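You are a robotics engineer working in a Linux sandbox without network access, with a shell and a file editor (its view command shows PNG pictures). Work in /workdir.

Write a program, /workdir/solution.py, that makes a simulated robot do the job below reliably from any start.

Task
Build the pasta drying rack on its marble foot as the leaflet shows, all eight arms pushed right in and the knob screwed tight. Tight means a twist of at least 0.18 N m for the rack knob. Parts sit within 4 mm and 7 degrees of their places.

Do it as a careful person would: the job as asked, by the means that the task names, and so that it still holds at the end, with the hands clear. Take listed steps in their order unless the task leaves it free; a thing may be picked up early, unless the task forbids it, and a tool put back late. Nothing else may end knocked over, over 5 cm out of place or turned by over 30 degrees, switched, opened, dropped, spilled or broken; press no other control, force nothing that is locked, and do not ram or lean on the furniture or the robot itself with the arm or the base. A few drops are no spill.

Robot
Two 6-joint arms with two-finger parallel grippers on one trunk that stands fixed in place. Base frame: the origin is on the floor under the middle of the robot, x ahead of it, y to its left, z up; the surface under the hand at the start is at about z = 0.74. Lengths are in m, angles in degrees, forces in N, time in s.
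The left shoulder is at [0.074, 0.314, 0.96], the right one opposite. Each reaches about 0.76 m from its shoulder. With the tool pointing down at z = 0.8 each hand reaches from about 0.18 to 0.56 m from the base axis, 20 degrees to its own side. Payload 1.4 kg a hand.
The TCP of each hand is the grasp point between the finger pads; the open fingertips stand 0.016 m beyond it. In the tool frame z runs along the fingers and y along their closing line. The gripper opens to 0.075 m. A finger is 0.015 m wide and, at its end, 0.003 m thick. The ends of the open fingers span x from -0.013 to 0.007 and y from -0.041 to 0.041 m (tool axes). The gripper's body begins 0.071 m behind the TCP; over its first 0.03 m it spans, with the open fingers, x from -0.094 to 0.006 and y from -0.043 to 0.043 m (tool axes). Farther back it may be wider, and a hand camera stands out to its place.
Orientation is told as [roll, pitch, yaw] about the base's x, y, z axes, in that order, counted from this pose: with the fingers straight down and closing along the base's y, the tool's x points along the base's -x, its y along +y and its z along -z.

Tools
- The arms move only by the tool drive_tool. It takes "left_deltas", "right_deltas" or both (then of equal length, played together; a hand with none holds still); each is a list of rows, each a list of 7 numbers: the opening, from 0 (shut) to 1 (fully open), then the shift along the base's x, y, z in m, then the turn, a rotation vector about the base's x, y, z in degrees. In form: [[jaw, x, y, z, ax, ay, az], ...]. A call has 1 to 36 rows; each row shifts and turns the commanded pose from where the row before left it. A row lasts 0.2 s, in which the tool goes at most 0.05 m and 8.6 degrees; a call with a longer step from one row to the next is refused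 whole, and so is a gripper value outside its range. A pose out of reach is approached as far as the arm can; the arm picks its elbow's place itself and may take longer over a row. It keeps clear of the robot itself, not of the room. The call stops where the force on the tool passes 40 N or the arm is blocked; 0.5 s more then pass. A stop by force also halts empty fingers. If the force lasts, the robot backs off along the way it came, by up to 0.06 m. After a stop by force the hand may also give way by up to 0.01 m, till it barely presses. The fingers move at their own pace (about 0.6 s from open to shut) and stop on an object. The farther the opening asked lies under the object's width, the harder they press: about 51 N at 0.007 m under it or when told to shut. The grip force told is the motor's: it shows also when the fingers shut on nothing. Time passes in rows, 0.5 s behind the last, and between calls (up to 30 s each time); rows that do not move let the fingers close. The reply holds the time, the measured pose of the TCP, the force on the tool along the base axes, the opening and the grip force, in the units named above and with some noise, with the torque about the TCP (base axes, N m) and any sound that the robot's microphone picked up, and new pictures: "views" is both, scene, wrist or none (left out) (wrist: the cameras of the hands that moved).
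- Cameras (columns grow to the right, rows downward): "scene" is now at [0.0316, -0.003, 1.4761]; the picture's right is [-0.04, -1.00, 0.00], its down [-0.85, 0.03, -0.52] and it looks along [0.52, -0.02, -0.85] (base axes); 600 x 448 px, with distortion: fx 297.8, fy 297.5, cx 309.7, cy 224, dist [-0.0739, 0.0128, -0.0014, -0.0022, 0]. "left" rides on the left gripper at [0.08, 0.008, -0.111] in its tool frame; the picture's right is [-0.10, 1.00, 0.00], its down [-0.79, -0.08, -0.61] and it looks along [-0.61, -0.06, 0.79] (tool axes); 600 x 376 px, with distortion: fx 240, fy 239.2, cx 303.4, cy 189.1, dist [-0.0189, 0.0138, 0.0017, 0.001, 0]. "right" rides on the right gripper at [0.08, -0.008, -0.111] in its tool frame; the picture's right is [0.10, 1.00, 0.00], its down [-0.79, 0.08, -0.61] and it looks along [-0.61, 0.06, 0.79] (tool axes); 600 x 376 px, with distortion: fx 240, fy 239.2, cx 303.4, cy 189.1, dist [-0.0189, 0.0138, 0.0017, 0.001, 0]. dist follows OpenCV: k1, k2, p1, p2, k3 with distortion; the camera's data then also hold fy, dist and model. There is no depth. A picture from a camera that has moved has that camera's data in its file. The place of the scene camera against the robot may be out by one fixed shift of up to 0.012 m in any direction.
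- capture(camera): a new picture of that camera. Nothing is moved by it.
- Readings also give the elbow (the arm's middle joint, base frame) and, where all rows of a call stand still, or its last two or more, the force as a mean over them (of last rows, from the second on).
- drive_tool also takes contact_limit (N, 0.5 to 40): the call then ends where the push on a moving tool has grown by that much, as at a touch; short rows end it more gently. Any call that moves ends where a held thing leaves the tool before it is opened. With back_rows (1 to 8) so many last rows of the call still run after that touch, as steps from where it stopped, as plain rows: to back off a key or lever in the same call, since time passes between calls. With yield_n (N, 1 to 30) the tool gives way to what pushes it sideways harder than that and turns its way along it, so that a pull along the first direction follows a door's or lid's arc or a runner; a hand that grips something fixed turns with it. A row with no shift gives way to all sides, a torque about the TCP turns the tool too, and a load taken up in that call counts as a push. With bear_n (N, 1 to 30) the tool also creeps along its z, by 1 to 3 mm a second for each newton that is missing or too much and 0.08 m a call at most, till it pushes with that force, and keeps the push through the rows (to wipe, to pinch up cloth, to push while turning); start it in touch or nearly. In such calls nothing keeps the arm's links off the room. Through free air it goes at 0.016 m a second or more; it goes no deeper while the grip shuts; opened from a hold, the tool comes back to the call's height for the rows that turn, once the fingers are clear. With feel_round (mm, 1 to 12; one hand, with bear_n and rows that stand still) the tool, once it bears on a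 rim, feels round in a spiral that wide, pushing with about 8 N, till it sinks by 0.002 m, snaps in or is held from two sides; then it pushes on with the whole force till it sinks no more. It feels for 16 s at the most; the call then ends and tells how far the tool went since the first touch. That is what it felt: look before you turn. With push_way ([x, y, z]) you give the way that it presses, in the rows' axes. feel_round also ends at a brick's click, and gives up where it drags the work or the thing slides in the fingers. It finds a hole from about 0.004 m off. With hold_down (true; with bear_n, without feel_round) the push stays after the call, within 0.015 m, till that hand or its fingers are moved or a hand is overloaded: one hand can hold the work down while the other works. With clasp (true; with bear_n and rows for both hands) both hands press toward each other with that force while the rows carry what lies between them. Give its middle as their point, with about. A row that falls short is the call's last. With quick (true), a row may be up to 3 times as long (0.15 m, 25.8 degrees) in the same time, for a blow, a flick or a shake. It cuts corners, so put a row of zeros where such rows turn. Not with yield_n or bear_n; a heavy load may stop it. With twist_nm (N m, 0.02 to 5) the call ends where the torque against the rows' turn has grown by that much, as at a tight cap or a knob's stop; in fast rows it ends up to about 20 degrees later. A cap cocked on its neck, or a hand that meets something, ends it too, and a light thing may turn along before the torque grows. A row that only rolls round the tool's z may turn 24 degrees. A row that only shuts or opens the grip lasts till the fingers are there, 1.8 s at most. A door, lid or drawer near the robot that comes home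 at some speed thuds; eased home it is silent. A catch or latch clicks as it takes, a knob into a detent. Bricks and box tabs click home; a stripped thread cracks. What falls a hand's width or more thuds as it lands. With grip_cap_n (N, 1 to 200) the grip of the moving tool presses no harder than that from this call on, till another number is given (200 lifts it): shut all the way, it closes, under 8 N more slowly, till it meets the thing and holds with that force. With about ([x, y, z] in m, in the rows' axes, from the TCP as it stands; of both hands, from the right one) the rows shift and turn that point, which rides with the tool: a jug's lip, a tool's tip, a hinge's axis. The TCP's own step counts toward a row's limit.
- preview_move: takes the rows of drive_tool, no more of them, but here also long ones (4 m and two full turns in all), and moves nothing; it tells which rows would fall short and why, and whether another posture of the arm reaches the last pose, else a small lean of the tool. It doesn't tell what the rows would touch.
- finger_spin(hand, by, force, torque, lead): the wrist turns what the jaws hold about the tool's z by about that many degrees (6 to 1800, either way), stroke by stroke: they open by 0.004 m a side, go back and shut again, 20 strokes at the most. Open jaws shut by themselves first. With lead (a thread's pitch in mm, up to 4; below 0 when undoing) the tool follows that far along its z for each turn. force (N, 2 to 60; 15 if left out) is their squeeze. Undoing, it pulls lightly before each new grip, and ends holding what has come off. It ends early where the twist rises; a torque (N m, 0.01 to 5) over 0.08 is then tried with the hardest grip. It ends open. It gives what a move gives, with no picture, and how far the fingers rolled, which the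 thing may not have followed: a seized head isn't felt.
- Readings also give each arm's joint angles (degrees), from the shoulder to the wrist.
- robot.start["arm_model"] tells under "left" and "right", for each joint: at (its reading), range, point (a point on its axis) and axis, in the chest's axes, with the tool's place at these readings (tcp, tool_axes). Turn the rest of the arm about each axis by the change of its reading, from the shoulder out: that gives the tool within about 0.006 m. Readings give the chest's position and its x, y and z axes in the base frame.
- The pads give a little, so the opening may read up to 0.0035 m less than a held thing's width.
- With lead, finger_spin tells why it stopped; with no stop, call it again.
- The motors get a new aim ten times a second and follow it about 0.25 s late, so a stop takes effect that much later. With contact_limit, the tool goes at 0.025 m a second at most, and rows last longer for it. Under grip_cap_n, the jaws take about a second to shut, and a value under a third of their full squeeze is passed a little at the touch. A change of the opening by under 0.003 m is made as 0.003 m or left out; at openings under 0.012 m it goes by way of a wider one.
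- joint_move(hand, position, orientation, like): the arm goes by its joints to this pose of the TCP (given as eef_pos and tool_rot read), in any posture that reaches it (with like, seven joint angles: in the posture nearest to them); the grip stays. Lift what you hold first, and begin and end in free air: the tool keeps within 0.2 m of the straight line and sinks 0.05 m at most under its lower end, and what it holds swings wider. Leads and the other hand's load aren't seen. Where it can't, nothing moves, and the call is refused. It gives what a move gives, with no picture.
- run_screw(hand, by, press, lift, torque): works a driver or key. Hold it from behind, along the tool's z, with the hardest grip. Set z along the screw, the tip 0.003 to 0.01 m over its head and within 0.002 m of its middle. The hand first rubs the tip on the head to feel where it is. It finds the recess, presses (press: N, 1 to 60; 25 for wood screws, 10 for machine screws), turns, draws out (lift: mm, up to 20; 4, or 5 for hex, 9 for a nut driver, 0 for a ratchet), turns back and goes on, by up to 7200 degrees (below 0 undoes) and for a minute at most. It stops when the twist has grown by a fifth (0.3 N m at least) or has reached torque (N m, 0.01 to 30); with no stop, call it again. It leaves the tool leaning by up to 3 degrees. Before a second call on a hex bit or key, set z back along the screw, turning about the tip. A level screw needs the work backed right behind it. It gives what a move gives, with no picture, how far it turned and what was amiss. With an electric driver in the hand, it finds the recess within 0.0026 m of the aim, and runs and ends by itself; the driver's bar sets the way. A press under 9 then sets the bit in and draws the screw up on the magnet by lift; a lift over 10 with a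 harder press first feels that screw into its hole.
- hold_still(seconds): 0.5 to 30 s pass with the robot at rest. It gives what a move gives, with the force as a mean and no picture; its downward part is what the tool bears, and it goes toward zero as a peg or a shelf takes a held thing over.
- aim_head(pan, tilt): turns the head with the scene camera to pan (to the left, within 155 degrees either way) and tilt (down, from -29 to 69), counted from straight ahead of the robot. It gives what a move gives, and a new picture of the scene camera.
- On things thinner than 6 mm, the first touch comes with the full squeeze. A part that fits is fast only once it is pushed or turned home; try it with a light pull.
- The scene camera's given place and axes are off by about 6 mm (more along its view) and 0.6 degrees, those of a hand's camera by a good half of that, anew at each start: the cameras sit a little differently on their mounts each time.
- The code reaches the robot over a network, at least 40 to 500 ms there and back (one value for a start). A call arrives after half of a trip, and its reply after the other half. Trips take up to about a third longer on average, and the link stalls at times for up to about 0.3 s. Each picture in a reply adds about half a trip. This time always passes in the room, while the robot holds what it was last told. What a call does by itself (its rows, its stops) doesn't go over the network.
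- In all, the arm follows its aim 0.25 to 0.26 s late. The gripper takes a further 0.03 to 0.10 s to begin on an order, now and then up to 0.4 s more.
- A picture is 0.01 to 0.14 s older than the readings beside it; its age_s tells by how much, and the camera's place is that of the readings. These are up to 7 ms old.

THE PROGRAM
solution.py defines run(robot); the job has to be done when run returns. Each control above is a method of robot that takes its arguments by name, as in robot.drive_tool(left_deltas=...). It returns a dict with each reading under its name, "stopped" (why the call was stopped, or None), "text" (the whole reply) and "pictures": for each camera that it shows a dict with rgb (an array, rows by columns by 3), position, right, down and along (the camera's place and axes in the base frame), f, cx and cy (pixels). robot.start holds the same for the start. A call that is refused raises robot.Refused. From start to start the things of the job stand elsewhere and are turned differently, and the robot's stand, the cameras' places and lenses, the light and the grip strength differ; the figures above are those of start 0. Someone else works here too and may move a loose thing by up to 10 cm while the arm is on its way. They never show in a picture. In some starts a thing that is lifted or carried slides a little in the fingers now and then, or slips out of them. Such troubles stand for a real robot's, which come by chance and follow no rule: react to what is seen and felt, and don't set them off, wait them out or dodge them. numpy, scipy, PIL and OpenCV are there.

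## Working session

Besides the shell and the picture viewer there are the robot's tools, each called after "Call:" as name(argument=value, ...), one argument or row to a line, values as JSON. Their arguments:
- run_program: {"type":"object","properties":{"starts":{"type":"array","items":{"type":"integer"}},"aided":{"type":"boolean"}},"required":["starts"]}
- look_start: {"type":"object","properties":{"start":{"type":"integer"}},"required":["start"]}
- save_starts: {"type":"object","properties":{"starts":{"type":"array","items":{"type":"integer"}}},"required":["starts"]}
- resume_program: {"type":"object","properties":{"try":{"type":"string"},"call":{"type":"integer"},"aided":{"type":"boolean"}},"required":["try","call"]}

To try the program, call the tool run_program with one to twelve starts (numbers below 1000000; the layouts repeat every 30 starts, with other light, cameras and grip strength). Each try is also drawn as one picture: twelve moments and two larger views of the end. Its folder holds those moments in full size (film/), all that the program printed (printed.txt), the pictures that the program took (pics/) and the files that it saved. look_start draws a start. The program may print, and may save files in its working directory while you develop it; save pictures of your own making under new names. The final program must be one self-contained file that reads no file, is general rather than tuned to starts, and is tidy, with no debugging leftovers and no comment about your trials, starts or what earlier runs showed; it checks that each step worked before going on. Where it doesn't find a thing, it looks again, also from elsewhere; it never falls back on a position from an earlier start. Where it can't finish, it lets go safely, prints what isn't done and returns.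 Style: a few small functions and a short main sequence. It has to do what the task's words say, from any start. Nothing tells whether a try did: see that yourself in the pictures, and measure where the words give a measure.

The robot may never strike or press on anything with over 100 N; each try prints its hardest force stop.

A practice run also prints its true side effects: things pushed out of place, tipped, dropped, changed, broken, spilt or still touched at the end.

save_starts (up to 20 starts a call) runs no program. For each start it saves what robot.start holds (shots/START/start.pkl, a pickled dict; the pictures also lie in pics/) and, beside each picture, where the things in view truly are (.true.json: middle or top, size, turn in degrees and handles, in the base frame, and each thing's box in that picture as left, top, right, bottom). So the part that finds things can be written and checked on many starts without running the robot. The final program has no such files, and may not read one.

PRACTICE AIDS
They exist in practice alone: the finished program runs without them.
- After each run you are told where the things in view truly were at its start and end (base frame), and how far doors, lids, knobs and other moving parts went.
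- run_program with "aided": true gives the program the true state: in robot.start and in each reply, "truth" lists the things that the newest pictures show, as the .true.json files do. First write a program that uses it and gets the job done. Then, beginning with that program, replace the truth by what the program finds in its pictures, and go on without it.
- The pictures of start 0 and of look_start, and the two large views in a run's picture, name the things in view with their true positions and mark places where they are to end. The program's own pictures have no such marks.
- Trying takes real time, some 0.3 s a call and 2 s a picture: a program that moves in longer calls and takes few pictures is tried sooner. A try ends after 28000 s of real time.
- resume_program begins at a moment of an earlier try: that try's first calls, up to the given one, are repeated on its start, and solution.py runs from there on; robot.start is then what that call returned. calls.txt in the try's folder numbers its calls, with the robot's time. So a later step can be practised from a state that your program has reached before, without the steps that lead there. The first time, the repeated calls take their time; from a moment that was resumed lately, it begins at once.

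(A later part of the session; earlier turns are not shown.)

View /workdir/tmp/a.png

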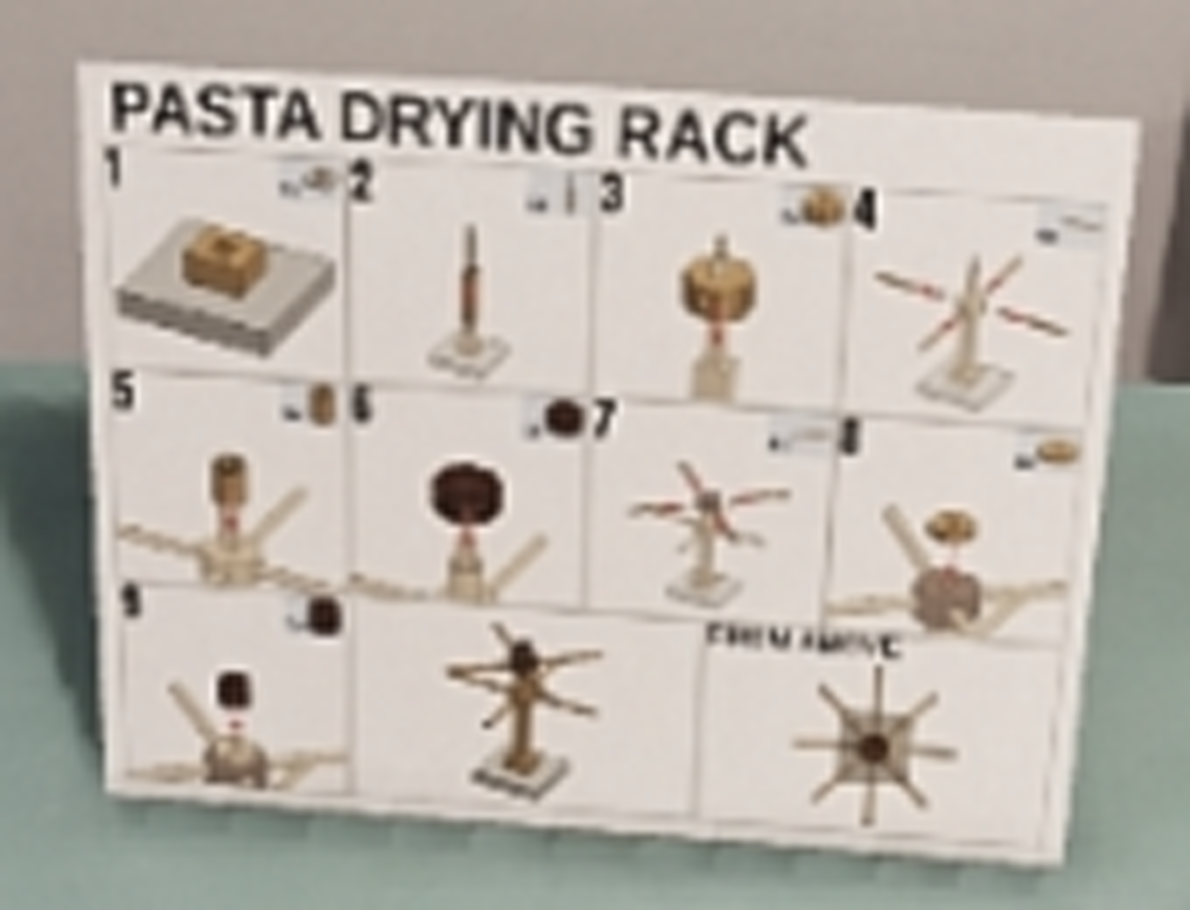

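View /workdir/tmp/b.png

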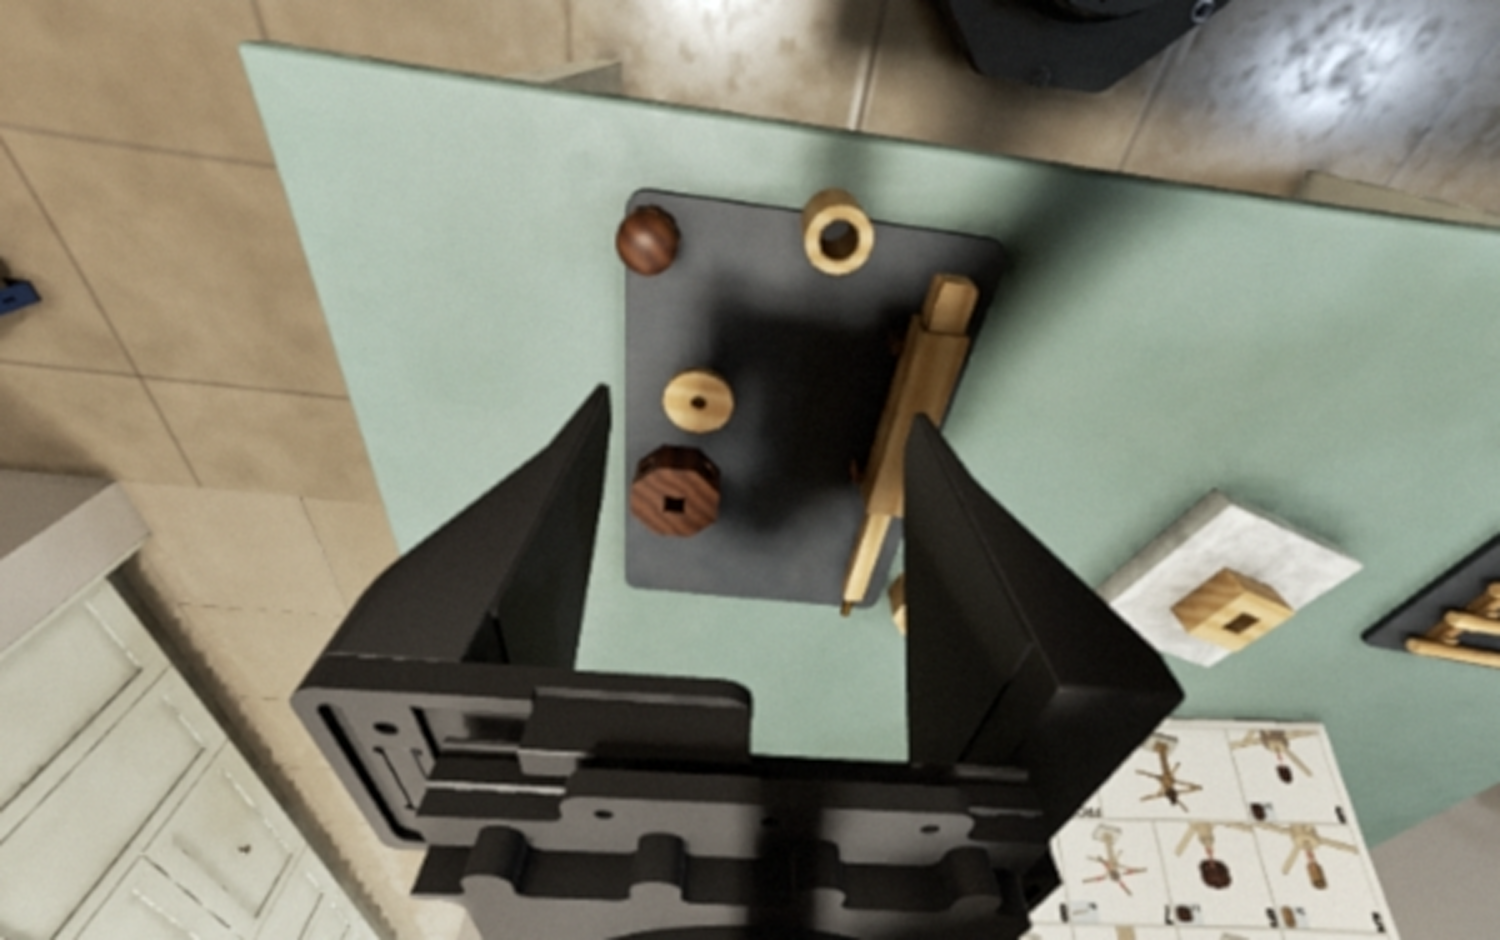

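```bash
cd /workdir; cat > dev.py <<'E'
import numpy as np, pickle, cv2, json, os
from scipy.spatial.transform import Rotation as Rot
R0=np.diag([-1.,1,-1])
def rv(v): return Rot.from_rotvec(np.asarray(v,float),degrees=True).as_matrix()
def rpy(a): return Rot.from_euler('xyz',a,degrees=True).as_matrix()@R0
def torpy(R): return Rot.from_matrix(R@R0.T).as_euler('xyz',degrees=True)
def logR(R): return Rot.from_matrix(R).as_rotvec(degrees=True)
def unit(v): v=np.asarray(v,float); return v/np.linalg.norm(v)
class Kin:
    def __init__(s,start,hand):
        m=start['arm_model'][hand]; k=[0,1,3,4,5,6]
        c=np.array(start['chest position']); A=np.array(start['chest axes']).T
        s.at=np.array(m['at'])[k]; s.rng=np.array(m['range'])[k]
        s.pt=np.array(m['point'])[k]@A.T+c; s.ax=np.array(m['axis'])[k]@A.T
        s.ax/=np.linalg.norm(s.ax,axis=1)[:,None]
        s.tcp=A@np.array(m['tcp'])+c; s.R=Rot.from_matrix(A@np.array(m['tool_axes']).T).as_matrix()
    def fk(s,q,full=False):
        R=np.eye(3); t=np.zeros(3); P=[];A=[]
        for i in range(6):
            p=R@s.pt[i]+t; a=R@s.ax[i]; P.append(p);A.append(a)
            D=cv2.Rodrigues(a*np.radians(q[i]-s.at[i]))[0]
            R=D@R; t=D@(t-p)+p
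        if full: return R@s.tcp+t,R@s.R,np.array(P),np.array(A)
        return R@s.tcp+t,R@s.R
    def ik(s,p,R,q0=None,n=60):
        q=np.array(s.at if q0 is None else q0,float)
        for it in range(n):
            pp,RR,P,A=s.fk(q,True)
            e=np.r_[p-pp,0.2*cv2.Rodrigues(R@RR.T)[0].ravel()]
            if np.abs(e).max()<1e-5: break
            J=np.vstack([np.cross(A,pp-P).T,0.2*A.T])
            dq=np.degrees(J.T@np.linalg.solve(J@J.T+1e-5*np.eye(6),e))
            dq*=min(1,20/np.abs(dq).max())
            q=np.clip(q+dq,s.rng[:,0],s.rng[:,1])
        return q,np.linalg.norm(e)
class Rec:
    def __init__(s,robot):
        s.r=robot; s.log=[('start',{},robot.start)]; s.last=robot.start; s.start=robot.start; s.Refused=robot.Refused
    def __getattr__(s,n):
        f=getattr(s.r,n)
        def g(**k):
            o=f(**k); s.log.append((n,k,o))
            if 'left_eef_pos' in o: s.last=o
            return o
        return g
    def save(s,n='log.pkl'): pickle.dump(s.log,open(n,'wb'))
def pose(o,h): return np.array(o[h+'_eef_pos']),rpy(o[h+'_tool_rot'])
def q6(o,h): return np.array(o[h+'_joint angles'])[[0,1,3,4,5,6]]
E
cat > tmp/k.py <<'E'
import sys; sys.path.insert(0,'/workdir')
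from dev import *
d=pickle.load(open('shots/0/start.pkl','rb'))
K=Kin(d,'right')
np.set_printoptions(precision=3,suppress=True)
for s in range(1,6):
    e=pickle.load(open(f'shots/{s}/start.pkl','rb'))
    p,R=K.fk(q6(e,'right')); print(p-e['right_eef_pos'],torpy(R),e['right_tool_rot'])
print(K.fk([0,0,90,0,90,0],True))
for th in (0,15,30,40,45,50,55,60,70,90):
    for z in (0.76,0.85,0.95,1.05,1.1):
        ok=[x for x in np.arange(0.15,0.9,0.01) if K.ik(np.array([x,-0.3,z]),rpy([0,-th,0]))[1]<1e-3]
        print(th,z,(round(min(ok),2),round(max(ok),2)) if ok else None,end=' | ')
    print()
E
python3 tmp/k.py
```

```text
[-0.  0. -0.] [0.311 0.057 0.103] [0.3, 0.1, 0.2]
[-0.001  0.    -0.   ] [-0.493  0.12  -0.199] [-0.5, 0.1, -0.1]
[-0. -0. -0.] [-0.713 -0.072 -0.399] [-0.7, 0.0, -0.4]
[ 0. -0. -0.] [ 0.276 -0.052  0.002] [0.3, 0.0, 0.0]
[-0.  0. -0.] [0.179 0.093 0.202] [0.1, 0.1, 0.2]
(array([ 0.565, -0.3  ,  1.24 ]), array([[-0.,  0.,  1.],
       [-0.,  1., -0.],
       [-1., -0., -0.]]), array([[ 0.06 , -0.3  ,  0.919],
       [ 0.08 , -0.3  ,  0.96 ],
       [ 0.08 , -0.3  ,  1.224],
       [ 0.325, -0.3  ,  1.284],
       [ 0.399, -0.3  ,  1.323],
       [ 0.434, -0.3  ,  1.284]]), array([[ 0.,  0.,  1.],
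       [ 0.,  1.,  0.],
       [ 0.,  1.,  0.],
       [ 0.,  1.,  0.],
       [-0.,  0., -1.],
       [ 1., -0., -0.]]))
0 0.76 (np.float64(0.15), np.float64(0.55)) | 0 0.85 (np.float64(0.15), np.float64(0.53)) | 0 0.95 (np.float64(0.15), np.float64(0.47)) | 0 1.05 None | 0 1.1 None | 
15 0.76 (np.float64(0.18), np.float64(0.61)) | 15 0.85 (np.float64(0.15), np.float64(0.59)) | 15 0.95 (np.float64(0.15), np.float64(0.56)) | 15 1.05 (np.float64(0.18), np.float64(0.47)) | 15 1.1 None | 
30 0.76 (np.float64(0.25), np.float64(0.67)) | 30 0.85 (np.float64(0.15), np.float64(0.66)) | 30 0.95 (np.float64(0.15), np.float64(0.63)) | 30 1.05 (np.float64(0.15), np.float64(0.56)) | 30 1.1 (np.float64(0.18), np.float64(0.51)) | 
40 0.76 (np.float64(0.29), np.float64(0.71)) | 40 0.85 (np.float64(0.18), np.float64(0.7)) | 40 0.95 (np.float64(0.15), np.float64(0.67)) | 40 1.05 (np.float64(0.15), np.float64(0.62)) | 40 1.1 (np.float64(0.15), np.float64(0.57)) | 
45 0.76 (np.float64(0.31), np.float64(0.73)) | 45 0.85 (np.float64(0.2), np.float64(0.72)) | 45 0.95 (np.float64(0.15), np.float64(0.69)) | 45 1.05 (np.float64(0.15), np.float64(0.64)) | 45 1.1 (np.float64(0.15), np.float64(0.6)) | 
50 0.76 (np.float64(0.32), np.float64(0.75)) | 50 0.85 (np.float64(0.27), np.float64(0.74)) | 50 0.95 (np.float64(0.16), np.float64(0.72)) | 50 1.05 (np.float64(0.15), np.float64(0.67)) | 50 1.1 (np.float64(0.15), np.float64(0.63)) | 
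55 0.76 (np.float64(0.34), np.float64(0.76)) | 55 0.85 (np.float64(0.31), np.float64(0.76)) | 55 0.95 (np.float64(0.19), np.float64(0.74)) | 55 1.05 (np.float64(0.15), np.float64(0.69)) | 55 1.1 (np.float64(0.15), np.float64(0.66)) | 
60 0.76 (np.float64(0.38), np.float64(0.78)) | 60 0.85 (np.float64(0.34), np.float64(0.78)) | 60 0.95 (np.float64(0.22), np.float64(0.76)) | 60 1.05 (np.float64(0.15), np.float64(0.71)) | 60 1.1 (np.float64(0.15), np.float64(0.68)) | 
70 0.76 (np.float64(0.47), np.float64(0.8)) | 70 0.85 (np.float64(0.38), np.float64(0.8)) | 70 0.95 (np.float64(0.26), np.float64(0.79)) | 70 1.05 (np.float64(0.18), np.float64(0.76)) | 70 1.1 (np.float64(0.15), np.float64(0.73)) | 
90 0.76 (np.float64(0.64), np.float64(0.81)) | 90 0.85 (np.float64(0.59), np.float64(0.83)) | 90 0.95 (np.float64(0.4), np.float64(0.83)) | 90 1.05 (np.float64(0.28), np.float64(0.81)) | 90 1.1 (np.float64(0.24), np.float64(0.8)) | 
```

```bash
cd /workdir; cat > solution.py <<'E'
import sys; sys.path.insert(0,'/workdir')
from dev import *
np.set_printoptions(precision=4,suppress=True,linewidth=200)
def rows(dp,dr,jaw,v=0.04,w=7):
    n=int(max(1,np.ceil(np.linalg.norm(dp)/v),np.ceil(np.linalg.norm(dr)/w)))
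    return [[jaw,*(dp/n).tolist(),*(dr/n).tolist()]]*n
def go(r,h,p,a,jaw=1.0,views='wrist'):
    p0,Rc=pose(r.last,h); R=rpy(a)
    o=r.drive_tool(**{h+'_deltas':rows(np.array(p)-p0,logR(R@Rc.T),jaw)},views=views)
    p1,R1=pose(o,h)
    print(len(r.log)-1,h,'err',(p1-p)*1000,logR(R1@R.T),o['stopped'],o[h+'_contact_force'],o['time'])
    return o
def run(robot):
    r=Rec(robot)
    try:
        print([k for k in robot.start]); print(dir(robot))
        o=go(r,'right',[0.36,-0.42,0.85],[0,0,0]); print(o['text']); print({k:v for k,v in o.items() if k not in('pictures','text')})
        go(r,'right',[0.36,-0.42,0.85],[0,0,0],views='none')
        go(r,'right',[0.36,-0.42,0.85],[0,0,0],views='none')
        for i in range(3):
            o=r.drive_tool(right_deltas=[[1,0,0,0,0,0,0]]); print(o['right_eef_pos'],o['right_tool_rot'])
        go(r,'right',[0.33,-0.475,0.82],[0,0,0])
        go(r,'right',[0.32,-0.376,0.83],[0,0,0])
        go(r,'right',[0.38,-0.305,0.83],[0,0,0])
        go(r,'right',[0.46,-0.305,0.83],[0,0,0])
        go(r,'right',[0.56,-0.305,0.83],[0,-10,0])
        go(r,'right',[0.50,-0.45,0.83],[0,0,0])
        go(r,'right',[0.43,-0.44,0.82],[0,0,0])
        go(r,'right',[0.49,-0.45,0.83],[0,-30,0])
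        go(r,'right',[0.59,-0.231,0.85],[0,-25,0])
        go(r,'right',[0.59,-0.231,0.82],[0,-25,0])
        go(r,'right',[0.50,-0.02,0.86],[0,-15,20])
        go(r,'right',[0.54,0.0,0.85],[0,-15,20])
        go(r,'right',[0.66,-0.0,0.92],[0,-50,10])
        go(r,'right',[0.4,-0.3,0.95],[0,-20,0])
        go(r,'left',[0.33,0.315,0.83],[0,0,0])
        go(r,'left',[0.4,0.38,0.83],[0,0,0])
        go(r,'left',[0.4,0.24,0.83],[0,0,0])
        go(r,'left',[0.4,0.3,0.83],[0,0,-90])
        go(r,'left',[0.5,0.2,0.95],[0,-30,0])
        go(r,'left',[0.68,0.12,0.93],[0,-50,-5])
        go(r,'left',[0.72,0.1,0.93],[0,-50,-5],views='both')
    finally:
        r.save()
E
```

```text
(no output)
```

Call:
run_program(
  starts=[0],
  aided=true,
)

```text
start 0: the program ran to its end; ended at 39 s after 27 calls; force stops 0; side effects: none; picture: runs/004_start0/film.png
truly, at the start (base frame, m): marble foot middle [0.539, 0.004, 0.766], turned -108.0 degrees; rack post middle [0.45, -0.305, 0.772], turned -90.0 degrees; light hub middle [0.587, -0.231, 0.755], turned 34.0 degrees; rack arm middle [0.317, 0.315, 0.764], turned -95.0 degrees; rack arm middle [0.353, 0.312, 0.764], turned -95.0 degrees; rack arm middle [0.393, 0.308, 0.764], turned -95.0 degrees; rack arm middle [0.431, 0.304, 0.764], turned -95.0 degrees; dark hub middle [0.485, -0.45, 0.763], turned -90.0 degrees; rack arm middle [0.469, 0.301, 0.764], turned -95.0 degrees; rack arm middle [0.506, 0.298, 0.764], turned -95.0 degrees; rack arm middle [0.544, 0.294, 0.764], turned -95.0 degrees; rack arm middle [0.582, 0.291, 0.764], turned -95.0 degrees; wooden spacer middle [0.292, -0.376, 0.768], turned -49.0 degrees; wooden washer middle [0.41, -0.44, 0.76], turned 90.0 degrees; rack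 knob middle [0.313, -0.475, 0.763], turned -90.0 degrees; hub board middle [0.45, -0.38, 0.753], turned -90.0 degrees
truly, at the end (base frame, m): marble foot middle [0.539, 0.004, 0.766], turned -108.0 degrees; rack post middle [0.45, -0.305, 0.772], turned -90.0 degrees; light hub middle [0.587, -0.231, 0.755], turned 34.0 degrees; rack arm middle [0.317, 0.315, 0.764], turned -95.0 degrees; rack arm middle [0.353, 0.312, 0.764], turned -95.0 degrees; rack arm middle [0.393, 0.308, 0.764], turned -95.0 degrees; rack arm middle [0.431, 0.304, 0.764], turned -95.0 degrees; dark hub middle [0.485, -0.45, 0.763], turned -90.0 degrees; rack arm middle [0.469, 0.301, 0.764], turned -95.0 degrees; rack arm middle [0.506, 0.298, 0.764], turned -95.0 degrees; rack arm middle [0.544, 0.294, 0.764], turned -95.0 degrees; rack arm middle [0.582, 0.291, 0.764], turned -95.0 degrees; wooden spacer middle [0.292, -0.376, 0.768], turned -49.0 degrees; wooden washer middle [0.41, -0.44, 0.76], turned 90.0 degrees; rack knob middle [0.313, -0.475, 0.763], turned -90.0 degrees; leaflet middle [0.848, 0.059, 0.873], turned -85.0 degrees
': -49.0, 'tilt': 0, 'foot_top_z': [0.748, 0.788]}, {'name': 'wooden washer', 'centre': [0.41, -0.44, 0.76], 'size': [0.044, 0.044, 0.008], 'yaw': 90.0, 'tilt': 0, 'foot_top_z': [0.756, 0.764]}, {'name': 'rack knob', 'centre': [0.313, -0.475, 0.763], 'size': [0.034, 0.034, 0.03], 'yaw': -90.0, 'tilt': 0, 'foot_top_z': [0.748, 0.778]}, {'name': 'hub board', 'centre': [0.45, -0.38, 0.753], 'size': [0.22, 0.32, 0.026], 'yaw': -90.0, 'tilt': 0, 'foot_top_z': [0.74, 0.766]}]}
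2 right err [ 0.   0.5 -0.5] [-0.1    -0.0001  0.1   ] None [-3.1, 0.5, 1.0] 2.2
3 right err [ 0.7 -0.3 -0.4] [ 0.1998 -0.1003 -0.1998] None [-3.5, 1.0, -0.8] 3.0
[0.3608, -0.4203, 0.8496] [0.2, -0.1, -0.2]
[0.3608, -0.4203, 0.8496] [0.2, -0.1, -0.2]
[0.3608, -0.4203, 0.8496] [0.2, -0.1, -0.2]
7 right err [0.9 1.3 0.5] [ 0.1003  0.3999 -0.1003] None [0.1, 1.1, 0.7] 6.3
8 right err [-1.2 -0.6 -0.5] [0.2 0.  0. ] None [3.5, -0.1, -0.8] 7.6
9 right err [0.7 1.6 0.2] [ 0.1003 -0.1998  0.2002] None [-6.5, -0.3, 0.8] 8.8
10 right err [ 0.  -0.3  0.8] [ 0.1002 -0.1999  0.1002] None [-7.2, 0.9, 0.3] 9.8
11 right err [ 0.4 -0.9 -0.1] [-0.2954  0.1003 -0.1518] None [-11.8, -0.5, 0.5] 11.1
12 right err [1.6 0.3 1.1] [ 0.1009  0.1996 -0.5002] None [-10.7, 3.8, -0.6] 12.5
13 right err [-0.6  0.5 -1.5] [-0.2997 -0.2005  0.1995] None [7.4, -3.2, -1.4] 13.5
14 right err [-1.5 -1.1 -0.9] [-0.1748  0.2992  0.4005] None [6.7, -2.1, -1.4] 15.1
15 right err [ 0.8 -1.1  1.3] [ 0.3619 -0.2006 -0.0303] None [-9.8, -1.8, -0.3] 17.2
16 right err [-0.4  0.6  0.8] [-0.0001  0.1     0.1   ] None [-10.4, -1.8, 1.6] 18.0
17 right err [ 0.4  0.3 -1.2] [-0.0797 -0.3477 -0.3523] None [-10.9, -7.1, -0.7] 19.8
18 right err [-25.4 -11.8   5.8] [ 0.2371 -0.6586 -0.4   ] None [-6.0, -3.5, 0.3] 20.6
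19 right err [-84.6  -9.  -38.7] [-5.3598 19.2941  5.4261] None [1.8, 0.8, -1.6] 21.9
20 right err [1.9 1.4 0.5] [-0.0017 -0.4    -0.5   ] None [5.4, 0.7, -0.3] 24.4
21 left err [0.9 0.9 0.7] [ 0.0001  0.1    -0.1   ] None [-0.1, -0.7, 1.0] 26.6
22 left err [ 0.   0.6 -0.4] [ 0.1001 -0.0999  0.1001] None [-4.9, -1.4, 0.3] 27.8
23 left err [ 0.1 -0.8  1.8] [-0.1001 -0.0999 -0.1001] None [-3.6, 0.7, 0.8] 29.3
24 left err [-1.4 -1.1 -1.7] [-0.0003  0.3     0.1   ] None [-4.3, 0.6, -0.2] 32.5
25 left err [0.  1.2 0. ] [ 0.3464 -0.0003  0.1   ] None [-6.3, 2.0, -3.5] 36.1
26 left err [-0.5  0.3  0.5] [-0.4485  0.0361  0.2638] None [-4.6, 2.2, -0.6] 37.8
27 left err [-21.8  11.    3.8] [-0.5282 -0.9588 -0.2402] None [-8.0, 2.8, -0.7] 38.6
```

```bash
cd /workdir; ls runs/004_start0 runs/004_start0/pics | head -80; cut -c1-1200 runs/004_start0/printed.txt | head -32; cat runs/004_start0/calls.txt | head -5
cat > tmp/sheet.py <<'E'
import sys,pickle,cv2,numpy as np
# usage: sheet.py log.pkl out cols scale idx[:cam] ...
log=pickle.load(open(sys.argv[1],'rb')); cols=int(sys.argv[3]); sc=float(sys.argv[4]); ims=[]
for a in sys.argv[5:]:
    i,_,c=a.partition(':'); o=log[int(i)][2]
    for k,v in o['pictures'].items():
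        if c and k[0]!=c: continue
        im=v['rgb'][:,:,::-1].copy()
        if k!='scene': im=im[::-1,::-1].copy()
        im=cv2.resize(im,(int(600*sc),int(376*sc)),interpolation=cv2.INTER_CUBIC)
        cv2.putText(im,f'{i}{k[0]}',(5,20),0,0.7,(0,255,255),2); ims.append(im)
while len(ims)%cols: ims.append(ims[0]*0)
cv2.imwrite(sys.argv[2],np.vstack([np.hstack(ims[i:i+cols]) for i in range(0,len(ims),cols)]))
E
python3 tmp/sheet.py runs/004_start0/log.pkl tmp/a.png 3 1 7 8 9 10 11 12 13 14 15 16 17 18
```

```text
runs/004_start0:
calls.txt
film
film.png
log.pkl
pics
printed.txt
solution.py

runs/004_start0/pics:
000_left.json
000_left.png
000_right.json
000_right.png
000_scene.json
000_scene.png
001_right.json
001_right.png
008_right.json
008_right.png
009_right.json
009_right.png
010_right.json
010_right.png
011_right.json
011_right.png
012_right.json
012_right.png
014_right.json
014_right.png
015_right.json
015_right.png
016_right.json
016_right.png
017_right.json
017_right.png
019_right.json
019_right.png
020_right.json
020_right.png
021_right.json
021_right.png
022_right.json
022_right.png
023_right.json
023_right.png
025_left.json
025_left.png
026_left.json
026_left.png
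027_left.json
027_left.png
028_left.json
028_left.png
030_left.json
030_left.png
031_left.json
031_left.png
033_left.json
033_left.png
033_scene.json
033_scene.png
['stopped', 'text', 'time', 'left_eef_pos', 'left_tool_rot', 'left_contact_force', 'left_torque', 'left_finger_gap', 'left_finger_force', 'left_joint angles', 'left_elbow', 'right_eef_pos', 'right_tool_rot', 'right_contact_force', 'right_torque', 'right_finger_gap', 'right_finger_force', 'right_joint angles', 'right_elbow', 'chest position', 'chest axes', 'head pan, tilt', 'truth', 'pictures', 'arm_model']
['Refused', '__class__', '__delattr__', '__dict__', '__dir__', '__doc__', '__eq__', '__firstlineno__', '__format__', '__ge__', '__getattr__', '__getattribute__', '__getstate__', '__gt__', '__hash__', '__init__', '__init_subclass__', '__le__', '__lt__', '__module__', '__ne__', '__new__', '__reduce__', '__reduce_ex__', '__repr__', '__setattr__', '__sizeof__', '__static_attributes__', '__str__', '__subclasshook__', '__weakref__', '_answer', '_n', 'start']
1 right err [-1.5 -1.1  1. ] [-0.1998 -0.2002  0.0997] None [1.1, 0.5, 2.5] 1.4
time: 1.4
left_eef_pos: [0.2246, 0.5035, 1.0094]
left_tool_rot: [0.6, 0.0, 0.2]
left_contact_force: [0.5, 1.7, -0.2]
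left_torque: [0.01, 0.01, 0.01]
left_finger_gap: 0.075
left_finger_force: 0.1
left_joint angles: [-44.1, 4.1, 0.0, 93.6, 81.9, 90.4, -43.9]
left_elbow: [0.088, 0.3271, 1.223]
right_eef_pos: [0.3585, -0.4211, 0.851]
right_tool_rot: [-0.2, -0.2, 0.1]
right_contact_force: [1.1, 0.5, 2.5]
right_torque: [0.0, 0.03, -0.01]
right_finger_gap: 0.075
right_finger_force: 0.1
right_joint angles: [-19.4, 25.5, 0.0, 103.2, 51.0, 90.1, -19.5]
right_elbow: [0.186, -0.3438, 1.198]
right joints allow a turn about the tool's z of: [140.0, -100.0]
chest position: [-0.0001, -0.0, 0.9598]
chest axes: [[1.0, 0.0, 0.0], [0.0, 1.0, 0.0], [0.0, 0.0, 1.0]]
head pan, tilt: [-2.3, 58.5]
{'stopped': None, 'time': 1.4, 'left_eef_pos': [0.2246, 0.5035, 1.0094], 'left_tool_rot': [0.6, 0.0, 0.2], 'left_contact_force': [0.5, 1.7, -0.2], 'left_torque': [0.01, 0.01, 0.01], 'left_finger_gap': 0.075, 'left_finger_force': 0.1, 'left_joint angles': [-44.1, 4.1, 0.0, 93.6, 81.9, 90.4, -43.9], 'left_elbow': [0.088, 0.3271, 1.223], 'right_eef_pos': [0.3585, -0.4211, 0.851], 'right_tool_rot': [-0.2, -0.2, 0.1], 'right_contact_force': [1.1, 0.5, 2.5], 'right_torque': [0.0, 0.03, -0.01], 'right_finger_gap': 0.075, 'right_finger_force': 0.1, 'right_joint angles': [-19.4, 25.5, 0.0, 103.2, 51.0, 90.1, -19.5], 'right_elbow': [0.186, -0.3438, 1.198], "right joints allow a turn about the tool's z of": [140.0, -100.0], 'chest position': [-0.0001, -0.0, 0.9598], 'chest axes': [[1.0, 0.0, 0.0], [0.0, 1.0, 0.0], [0.0, 0.0, 1.0]], 'head pan, tilt': [-2.3, 58.5], 'truth': [{'name': 'marble foot', 'centre': [0.539, 0.004, 0.766], 'size': [0.15, 0.15, 0.052], 'yaw': -108.0, 'tilt': 0, 'foot_top_z': [0.74, 0.792]}, {'name': 'rack post', 'centre': [0.45, -0.305, 0.772], 'size': [0.028, 0.028, 0.283], 'yaw': -90.0, 'tilt': 90, 'foot_top_z':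 [0.758, 0.786]}, {'name': 'light hub', 'centre': [0.587, 
2 right err [ 0.   0.5 -0.5] [-0.1    -0.0001  0.1   ] None [-3.1, 0.5, 1.0] 2.2
3 right err [ 0.7 -0.3 -0.4] [ 0.1998 -0.1003 -0.1998] None [-3.5, 1.0, -0.8] 3.0
[0.3608, -0.4203, 0.8496] [0.2, -0.1, -0.2]
[0.3608, -0.4203, 0.8496] [0.2, -0.1, -0.2]
[0.3608, -0.4203, 0.8496] [0.2, -0.1, -0.2]
7 right err [0.9 1.3 0.5] [ 0.1003  0.3999 -0.1003] None [0.1, 1.1, 0.7] 6.3
8 right err [-1.2 -0.6 -0.5] [0.2 0.  0. ] None [3.5, -0.1, -0.8] 7.6
1 1.4 s drive_tool
2 2.2 s drive_tool
3 3.0 s drive_tool
4 3.8 s drive_tool
5 4.6 s drive_tool
```

View /workdir/tmp/a.png

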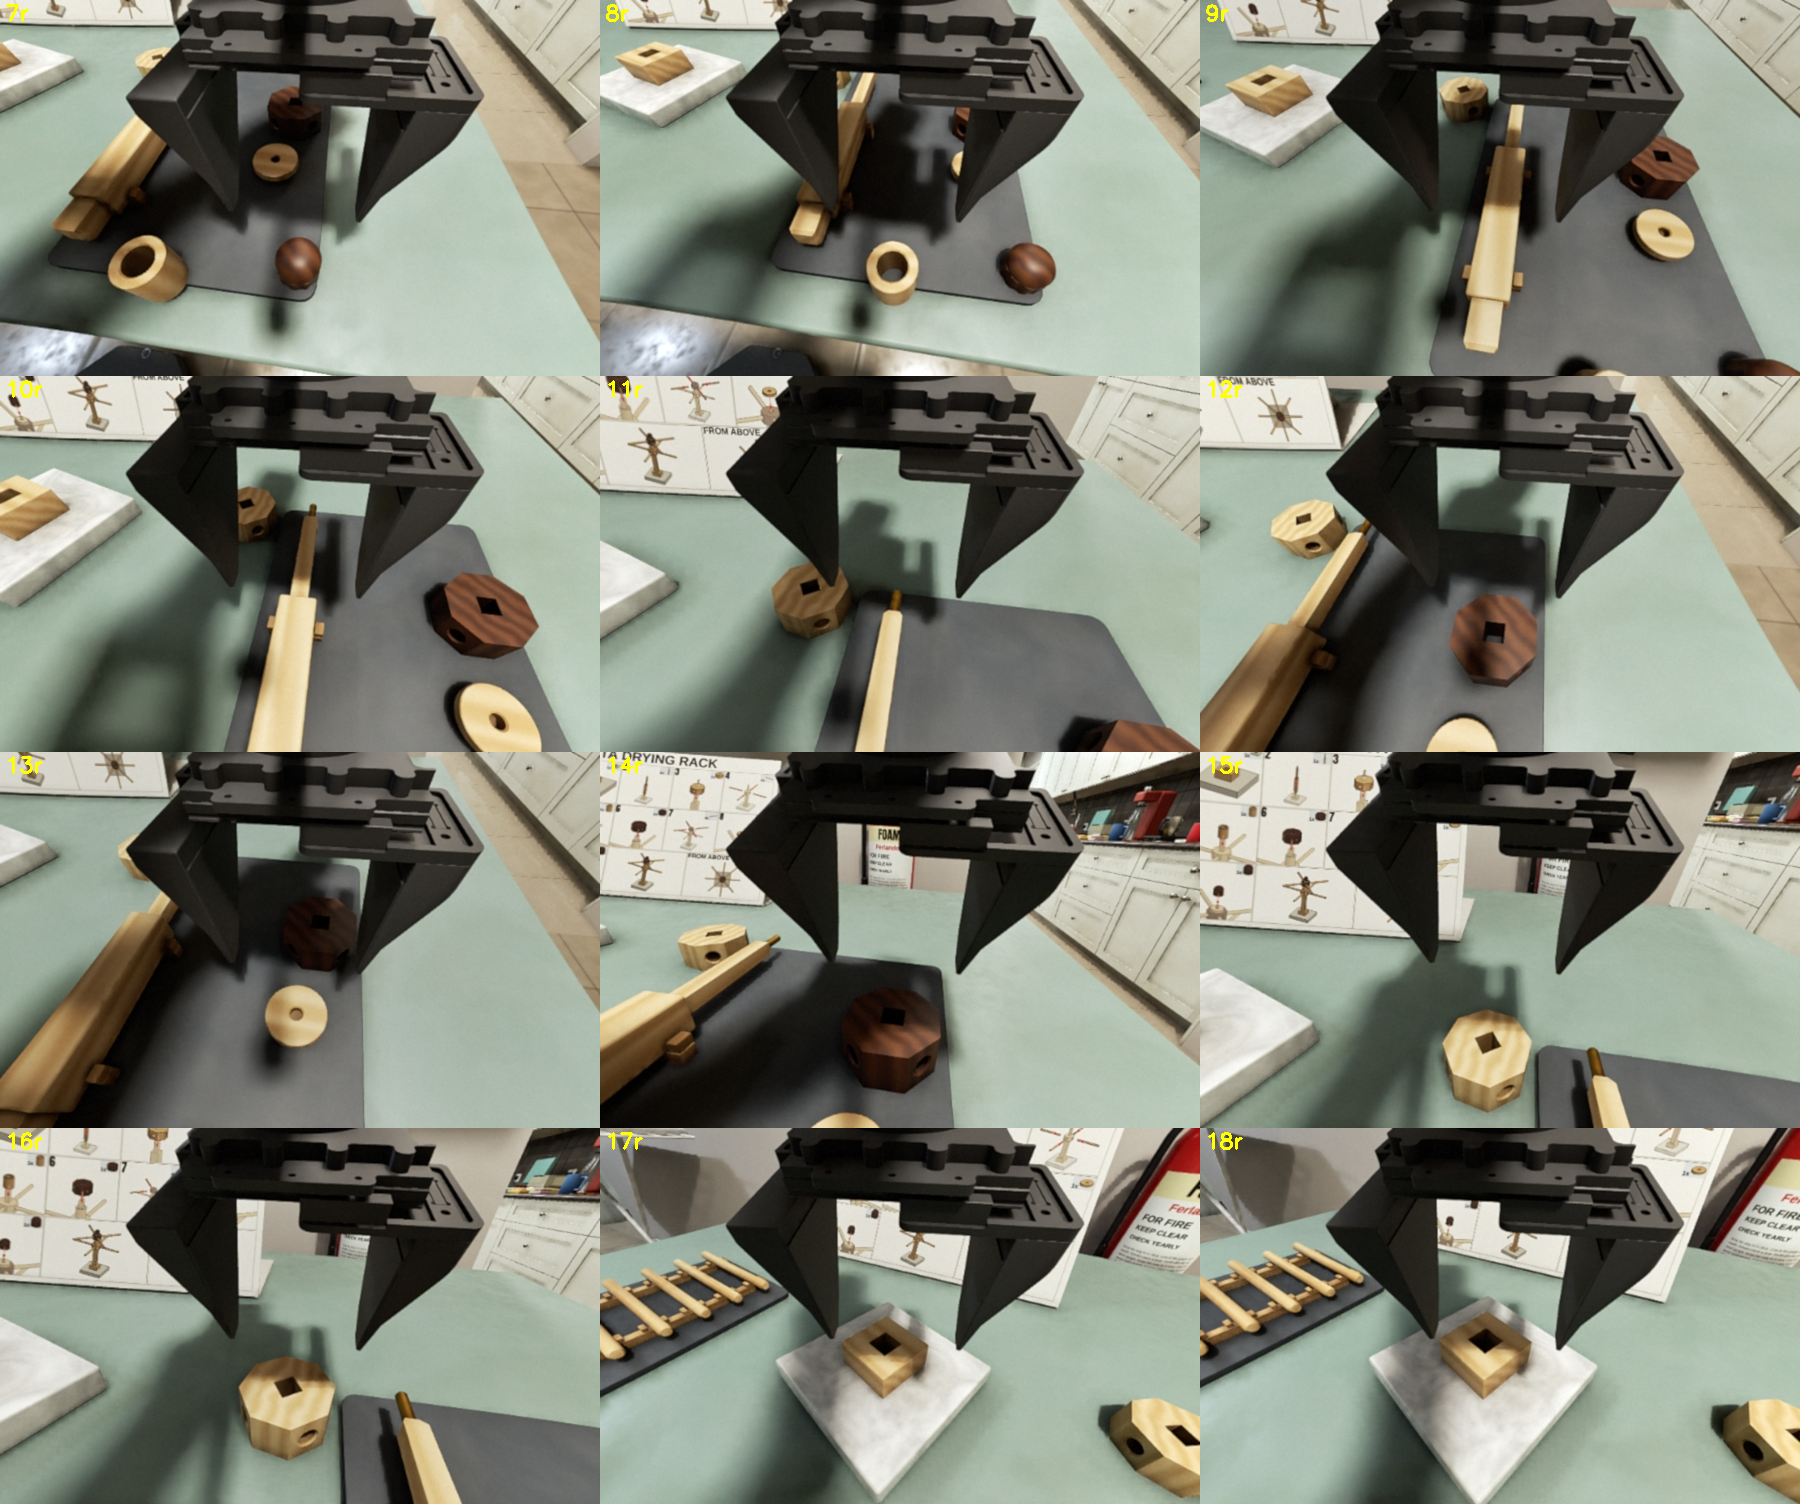

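```bash
cd /workdir; python3 tmp/sheet.py runs/004_start0/log.pkl tmp/a.png 2 1.4 21 22 24 27:l;  python3 -c "
import pickle,cv2
log=pickle.load(open('runs/004_start0/log.pkl','rb'))
im=log[27][2]['pictures']['scene']['rgb'][:,:,::-1]
cv2.imwrite('tmp/b.png',cv2.resize(im[0:330,50:600],None,fx=2,fy=2,interpolation=cv2.INTER_CUBIC))
"
```

```text
(no output)
```

View /workdir/tmp/a.png

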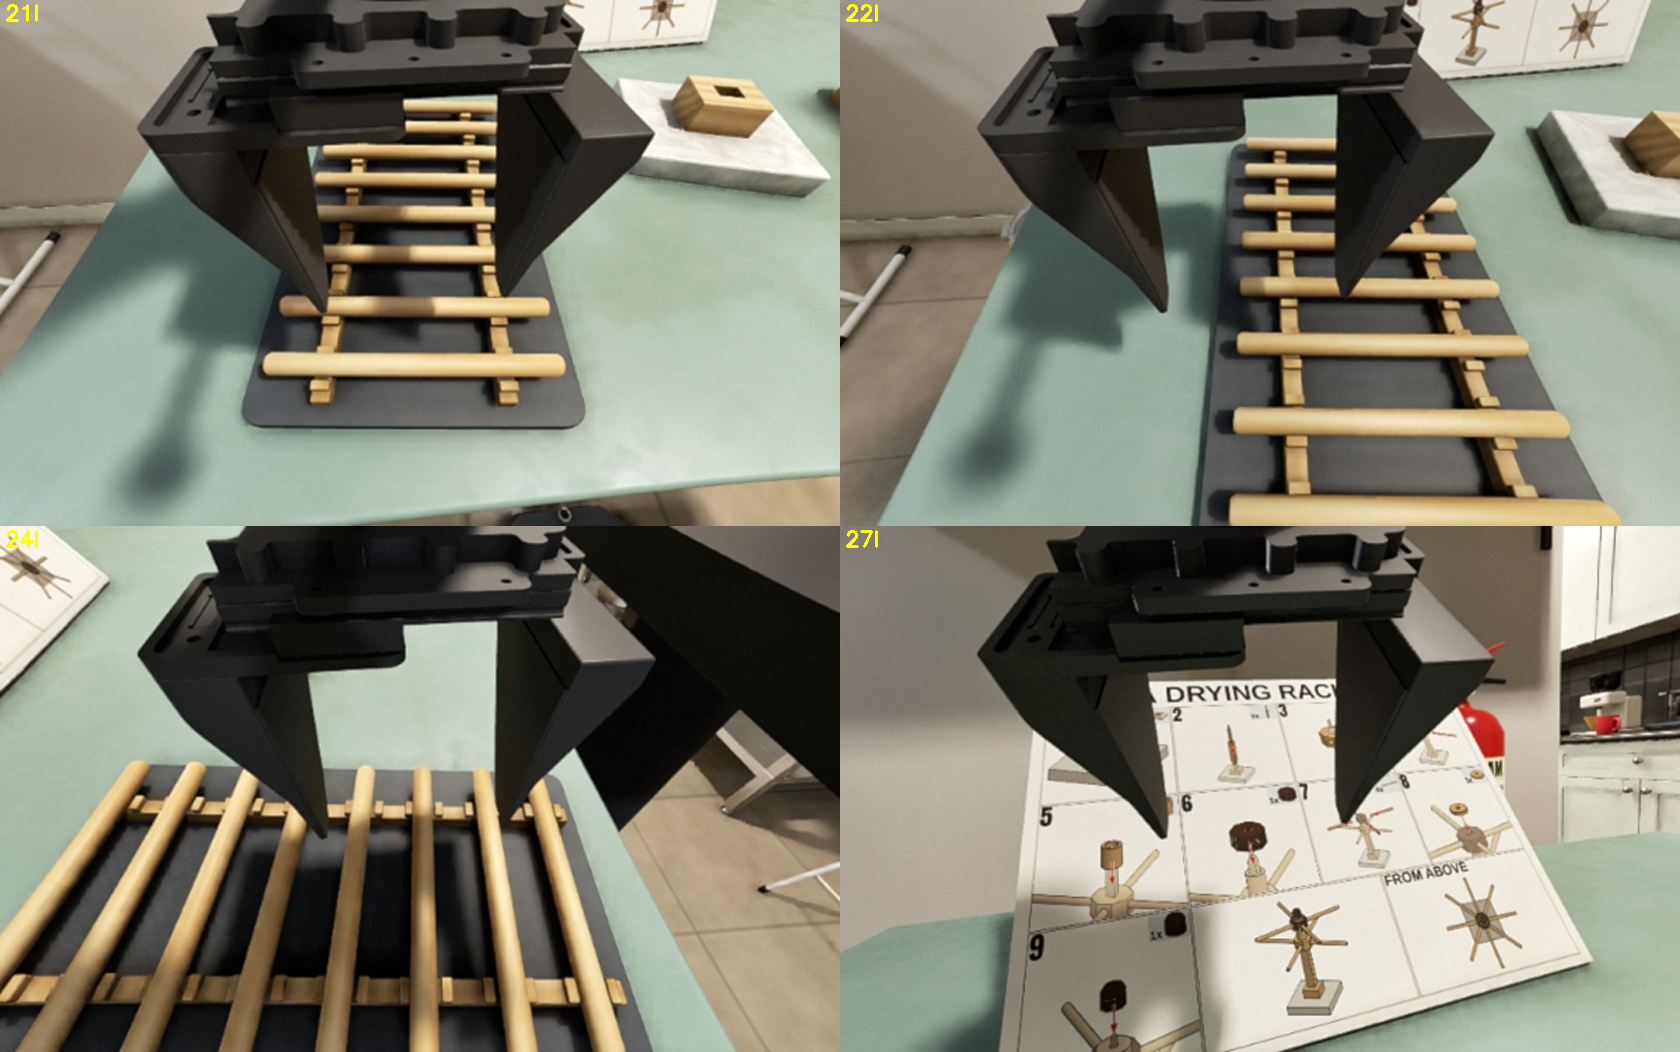

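View /workdir/runs/004_start0/film.png

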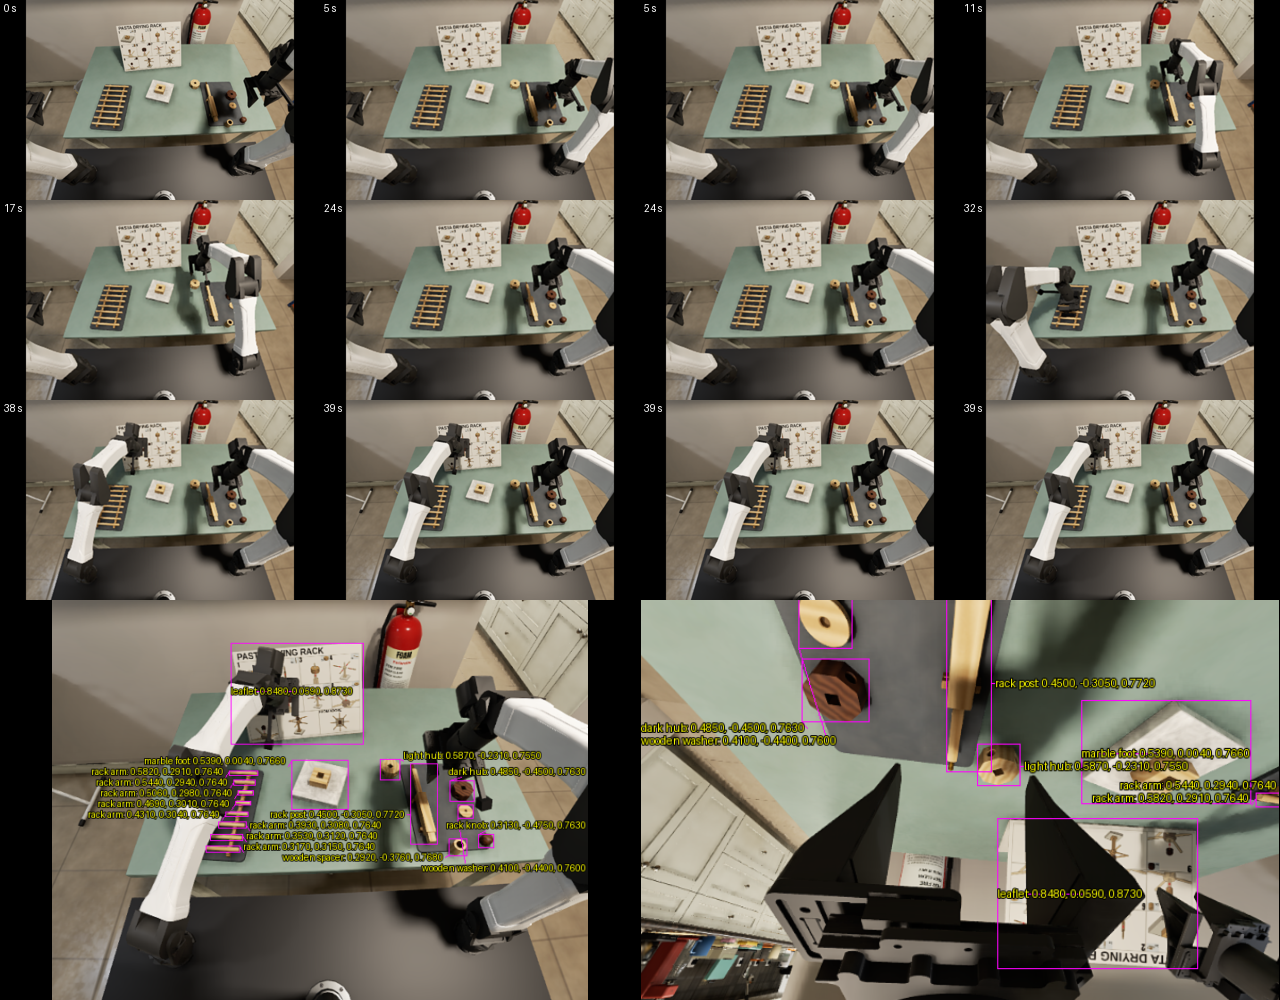

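```bash
cd /workdir; cat > tmp/crop.py <<'E'
import sys,pickle,cv2,numpy as np
# crop.py log out cols outsize  idx:cam:cx:cy:half (coords in upright picture)
log=pickle.load(open(sys.argv[1],'rb')); cols=int(sys.argv[3]); S=int(sys.argv[4]); ims=[]
for a in sys.argv[5:]:
    i,c,x,y,h=a.split(':'); x,y,h=int(x),int(y),int(h); o=log[int(i)][2]
    k={'l':'left','r':'right','s':'scene'}[c]
    im=o['pictures'][k]['rgb'][:,:,::-1]
    if k!='scene': im=im[::-1,::-1]
    im=cv2.copyMakeBorder(np.ascontiguousarray(im),200,200,200,200,0)[200+y-h:200+y+h,200+x-h:200+x+h]
    im=(255*(im/255.)**0.8).astype(np.uint8)
    im=cv2.resize(im,(S,S),interpolation=cv2.INTER_CUBIC)
    cv2.putText(im,f'{i}{c}',(5,20),0,0.7,(0,255,255),2); ims.append(im)
while len(ims)%cols: ims.append(ims[0]*0)
cv2.imwrite(sys.argv[2],np.vstack([np.hstack(ims[i:i+cols]) for i in range(0,len(ims),cols)]))
E
python3 tmp/crop.py runs/004_start0/log.pkl tmp/a.png 4 420 9:r:290:305:60 8:r:215:205:50 16:r:415:305:60 16:r:288:280:60 14:r:290:285:60 8:r:428:268:40 13:r:296:264:40 18:r:288:225:55 8:r:292:270:40 10:r:500:345:50 10:r:296:240:40 21:l:370:265:45
```

```text
(no output)
```

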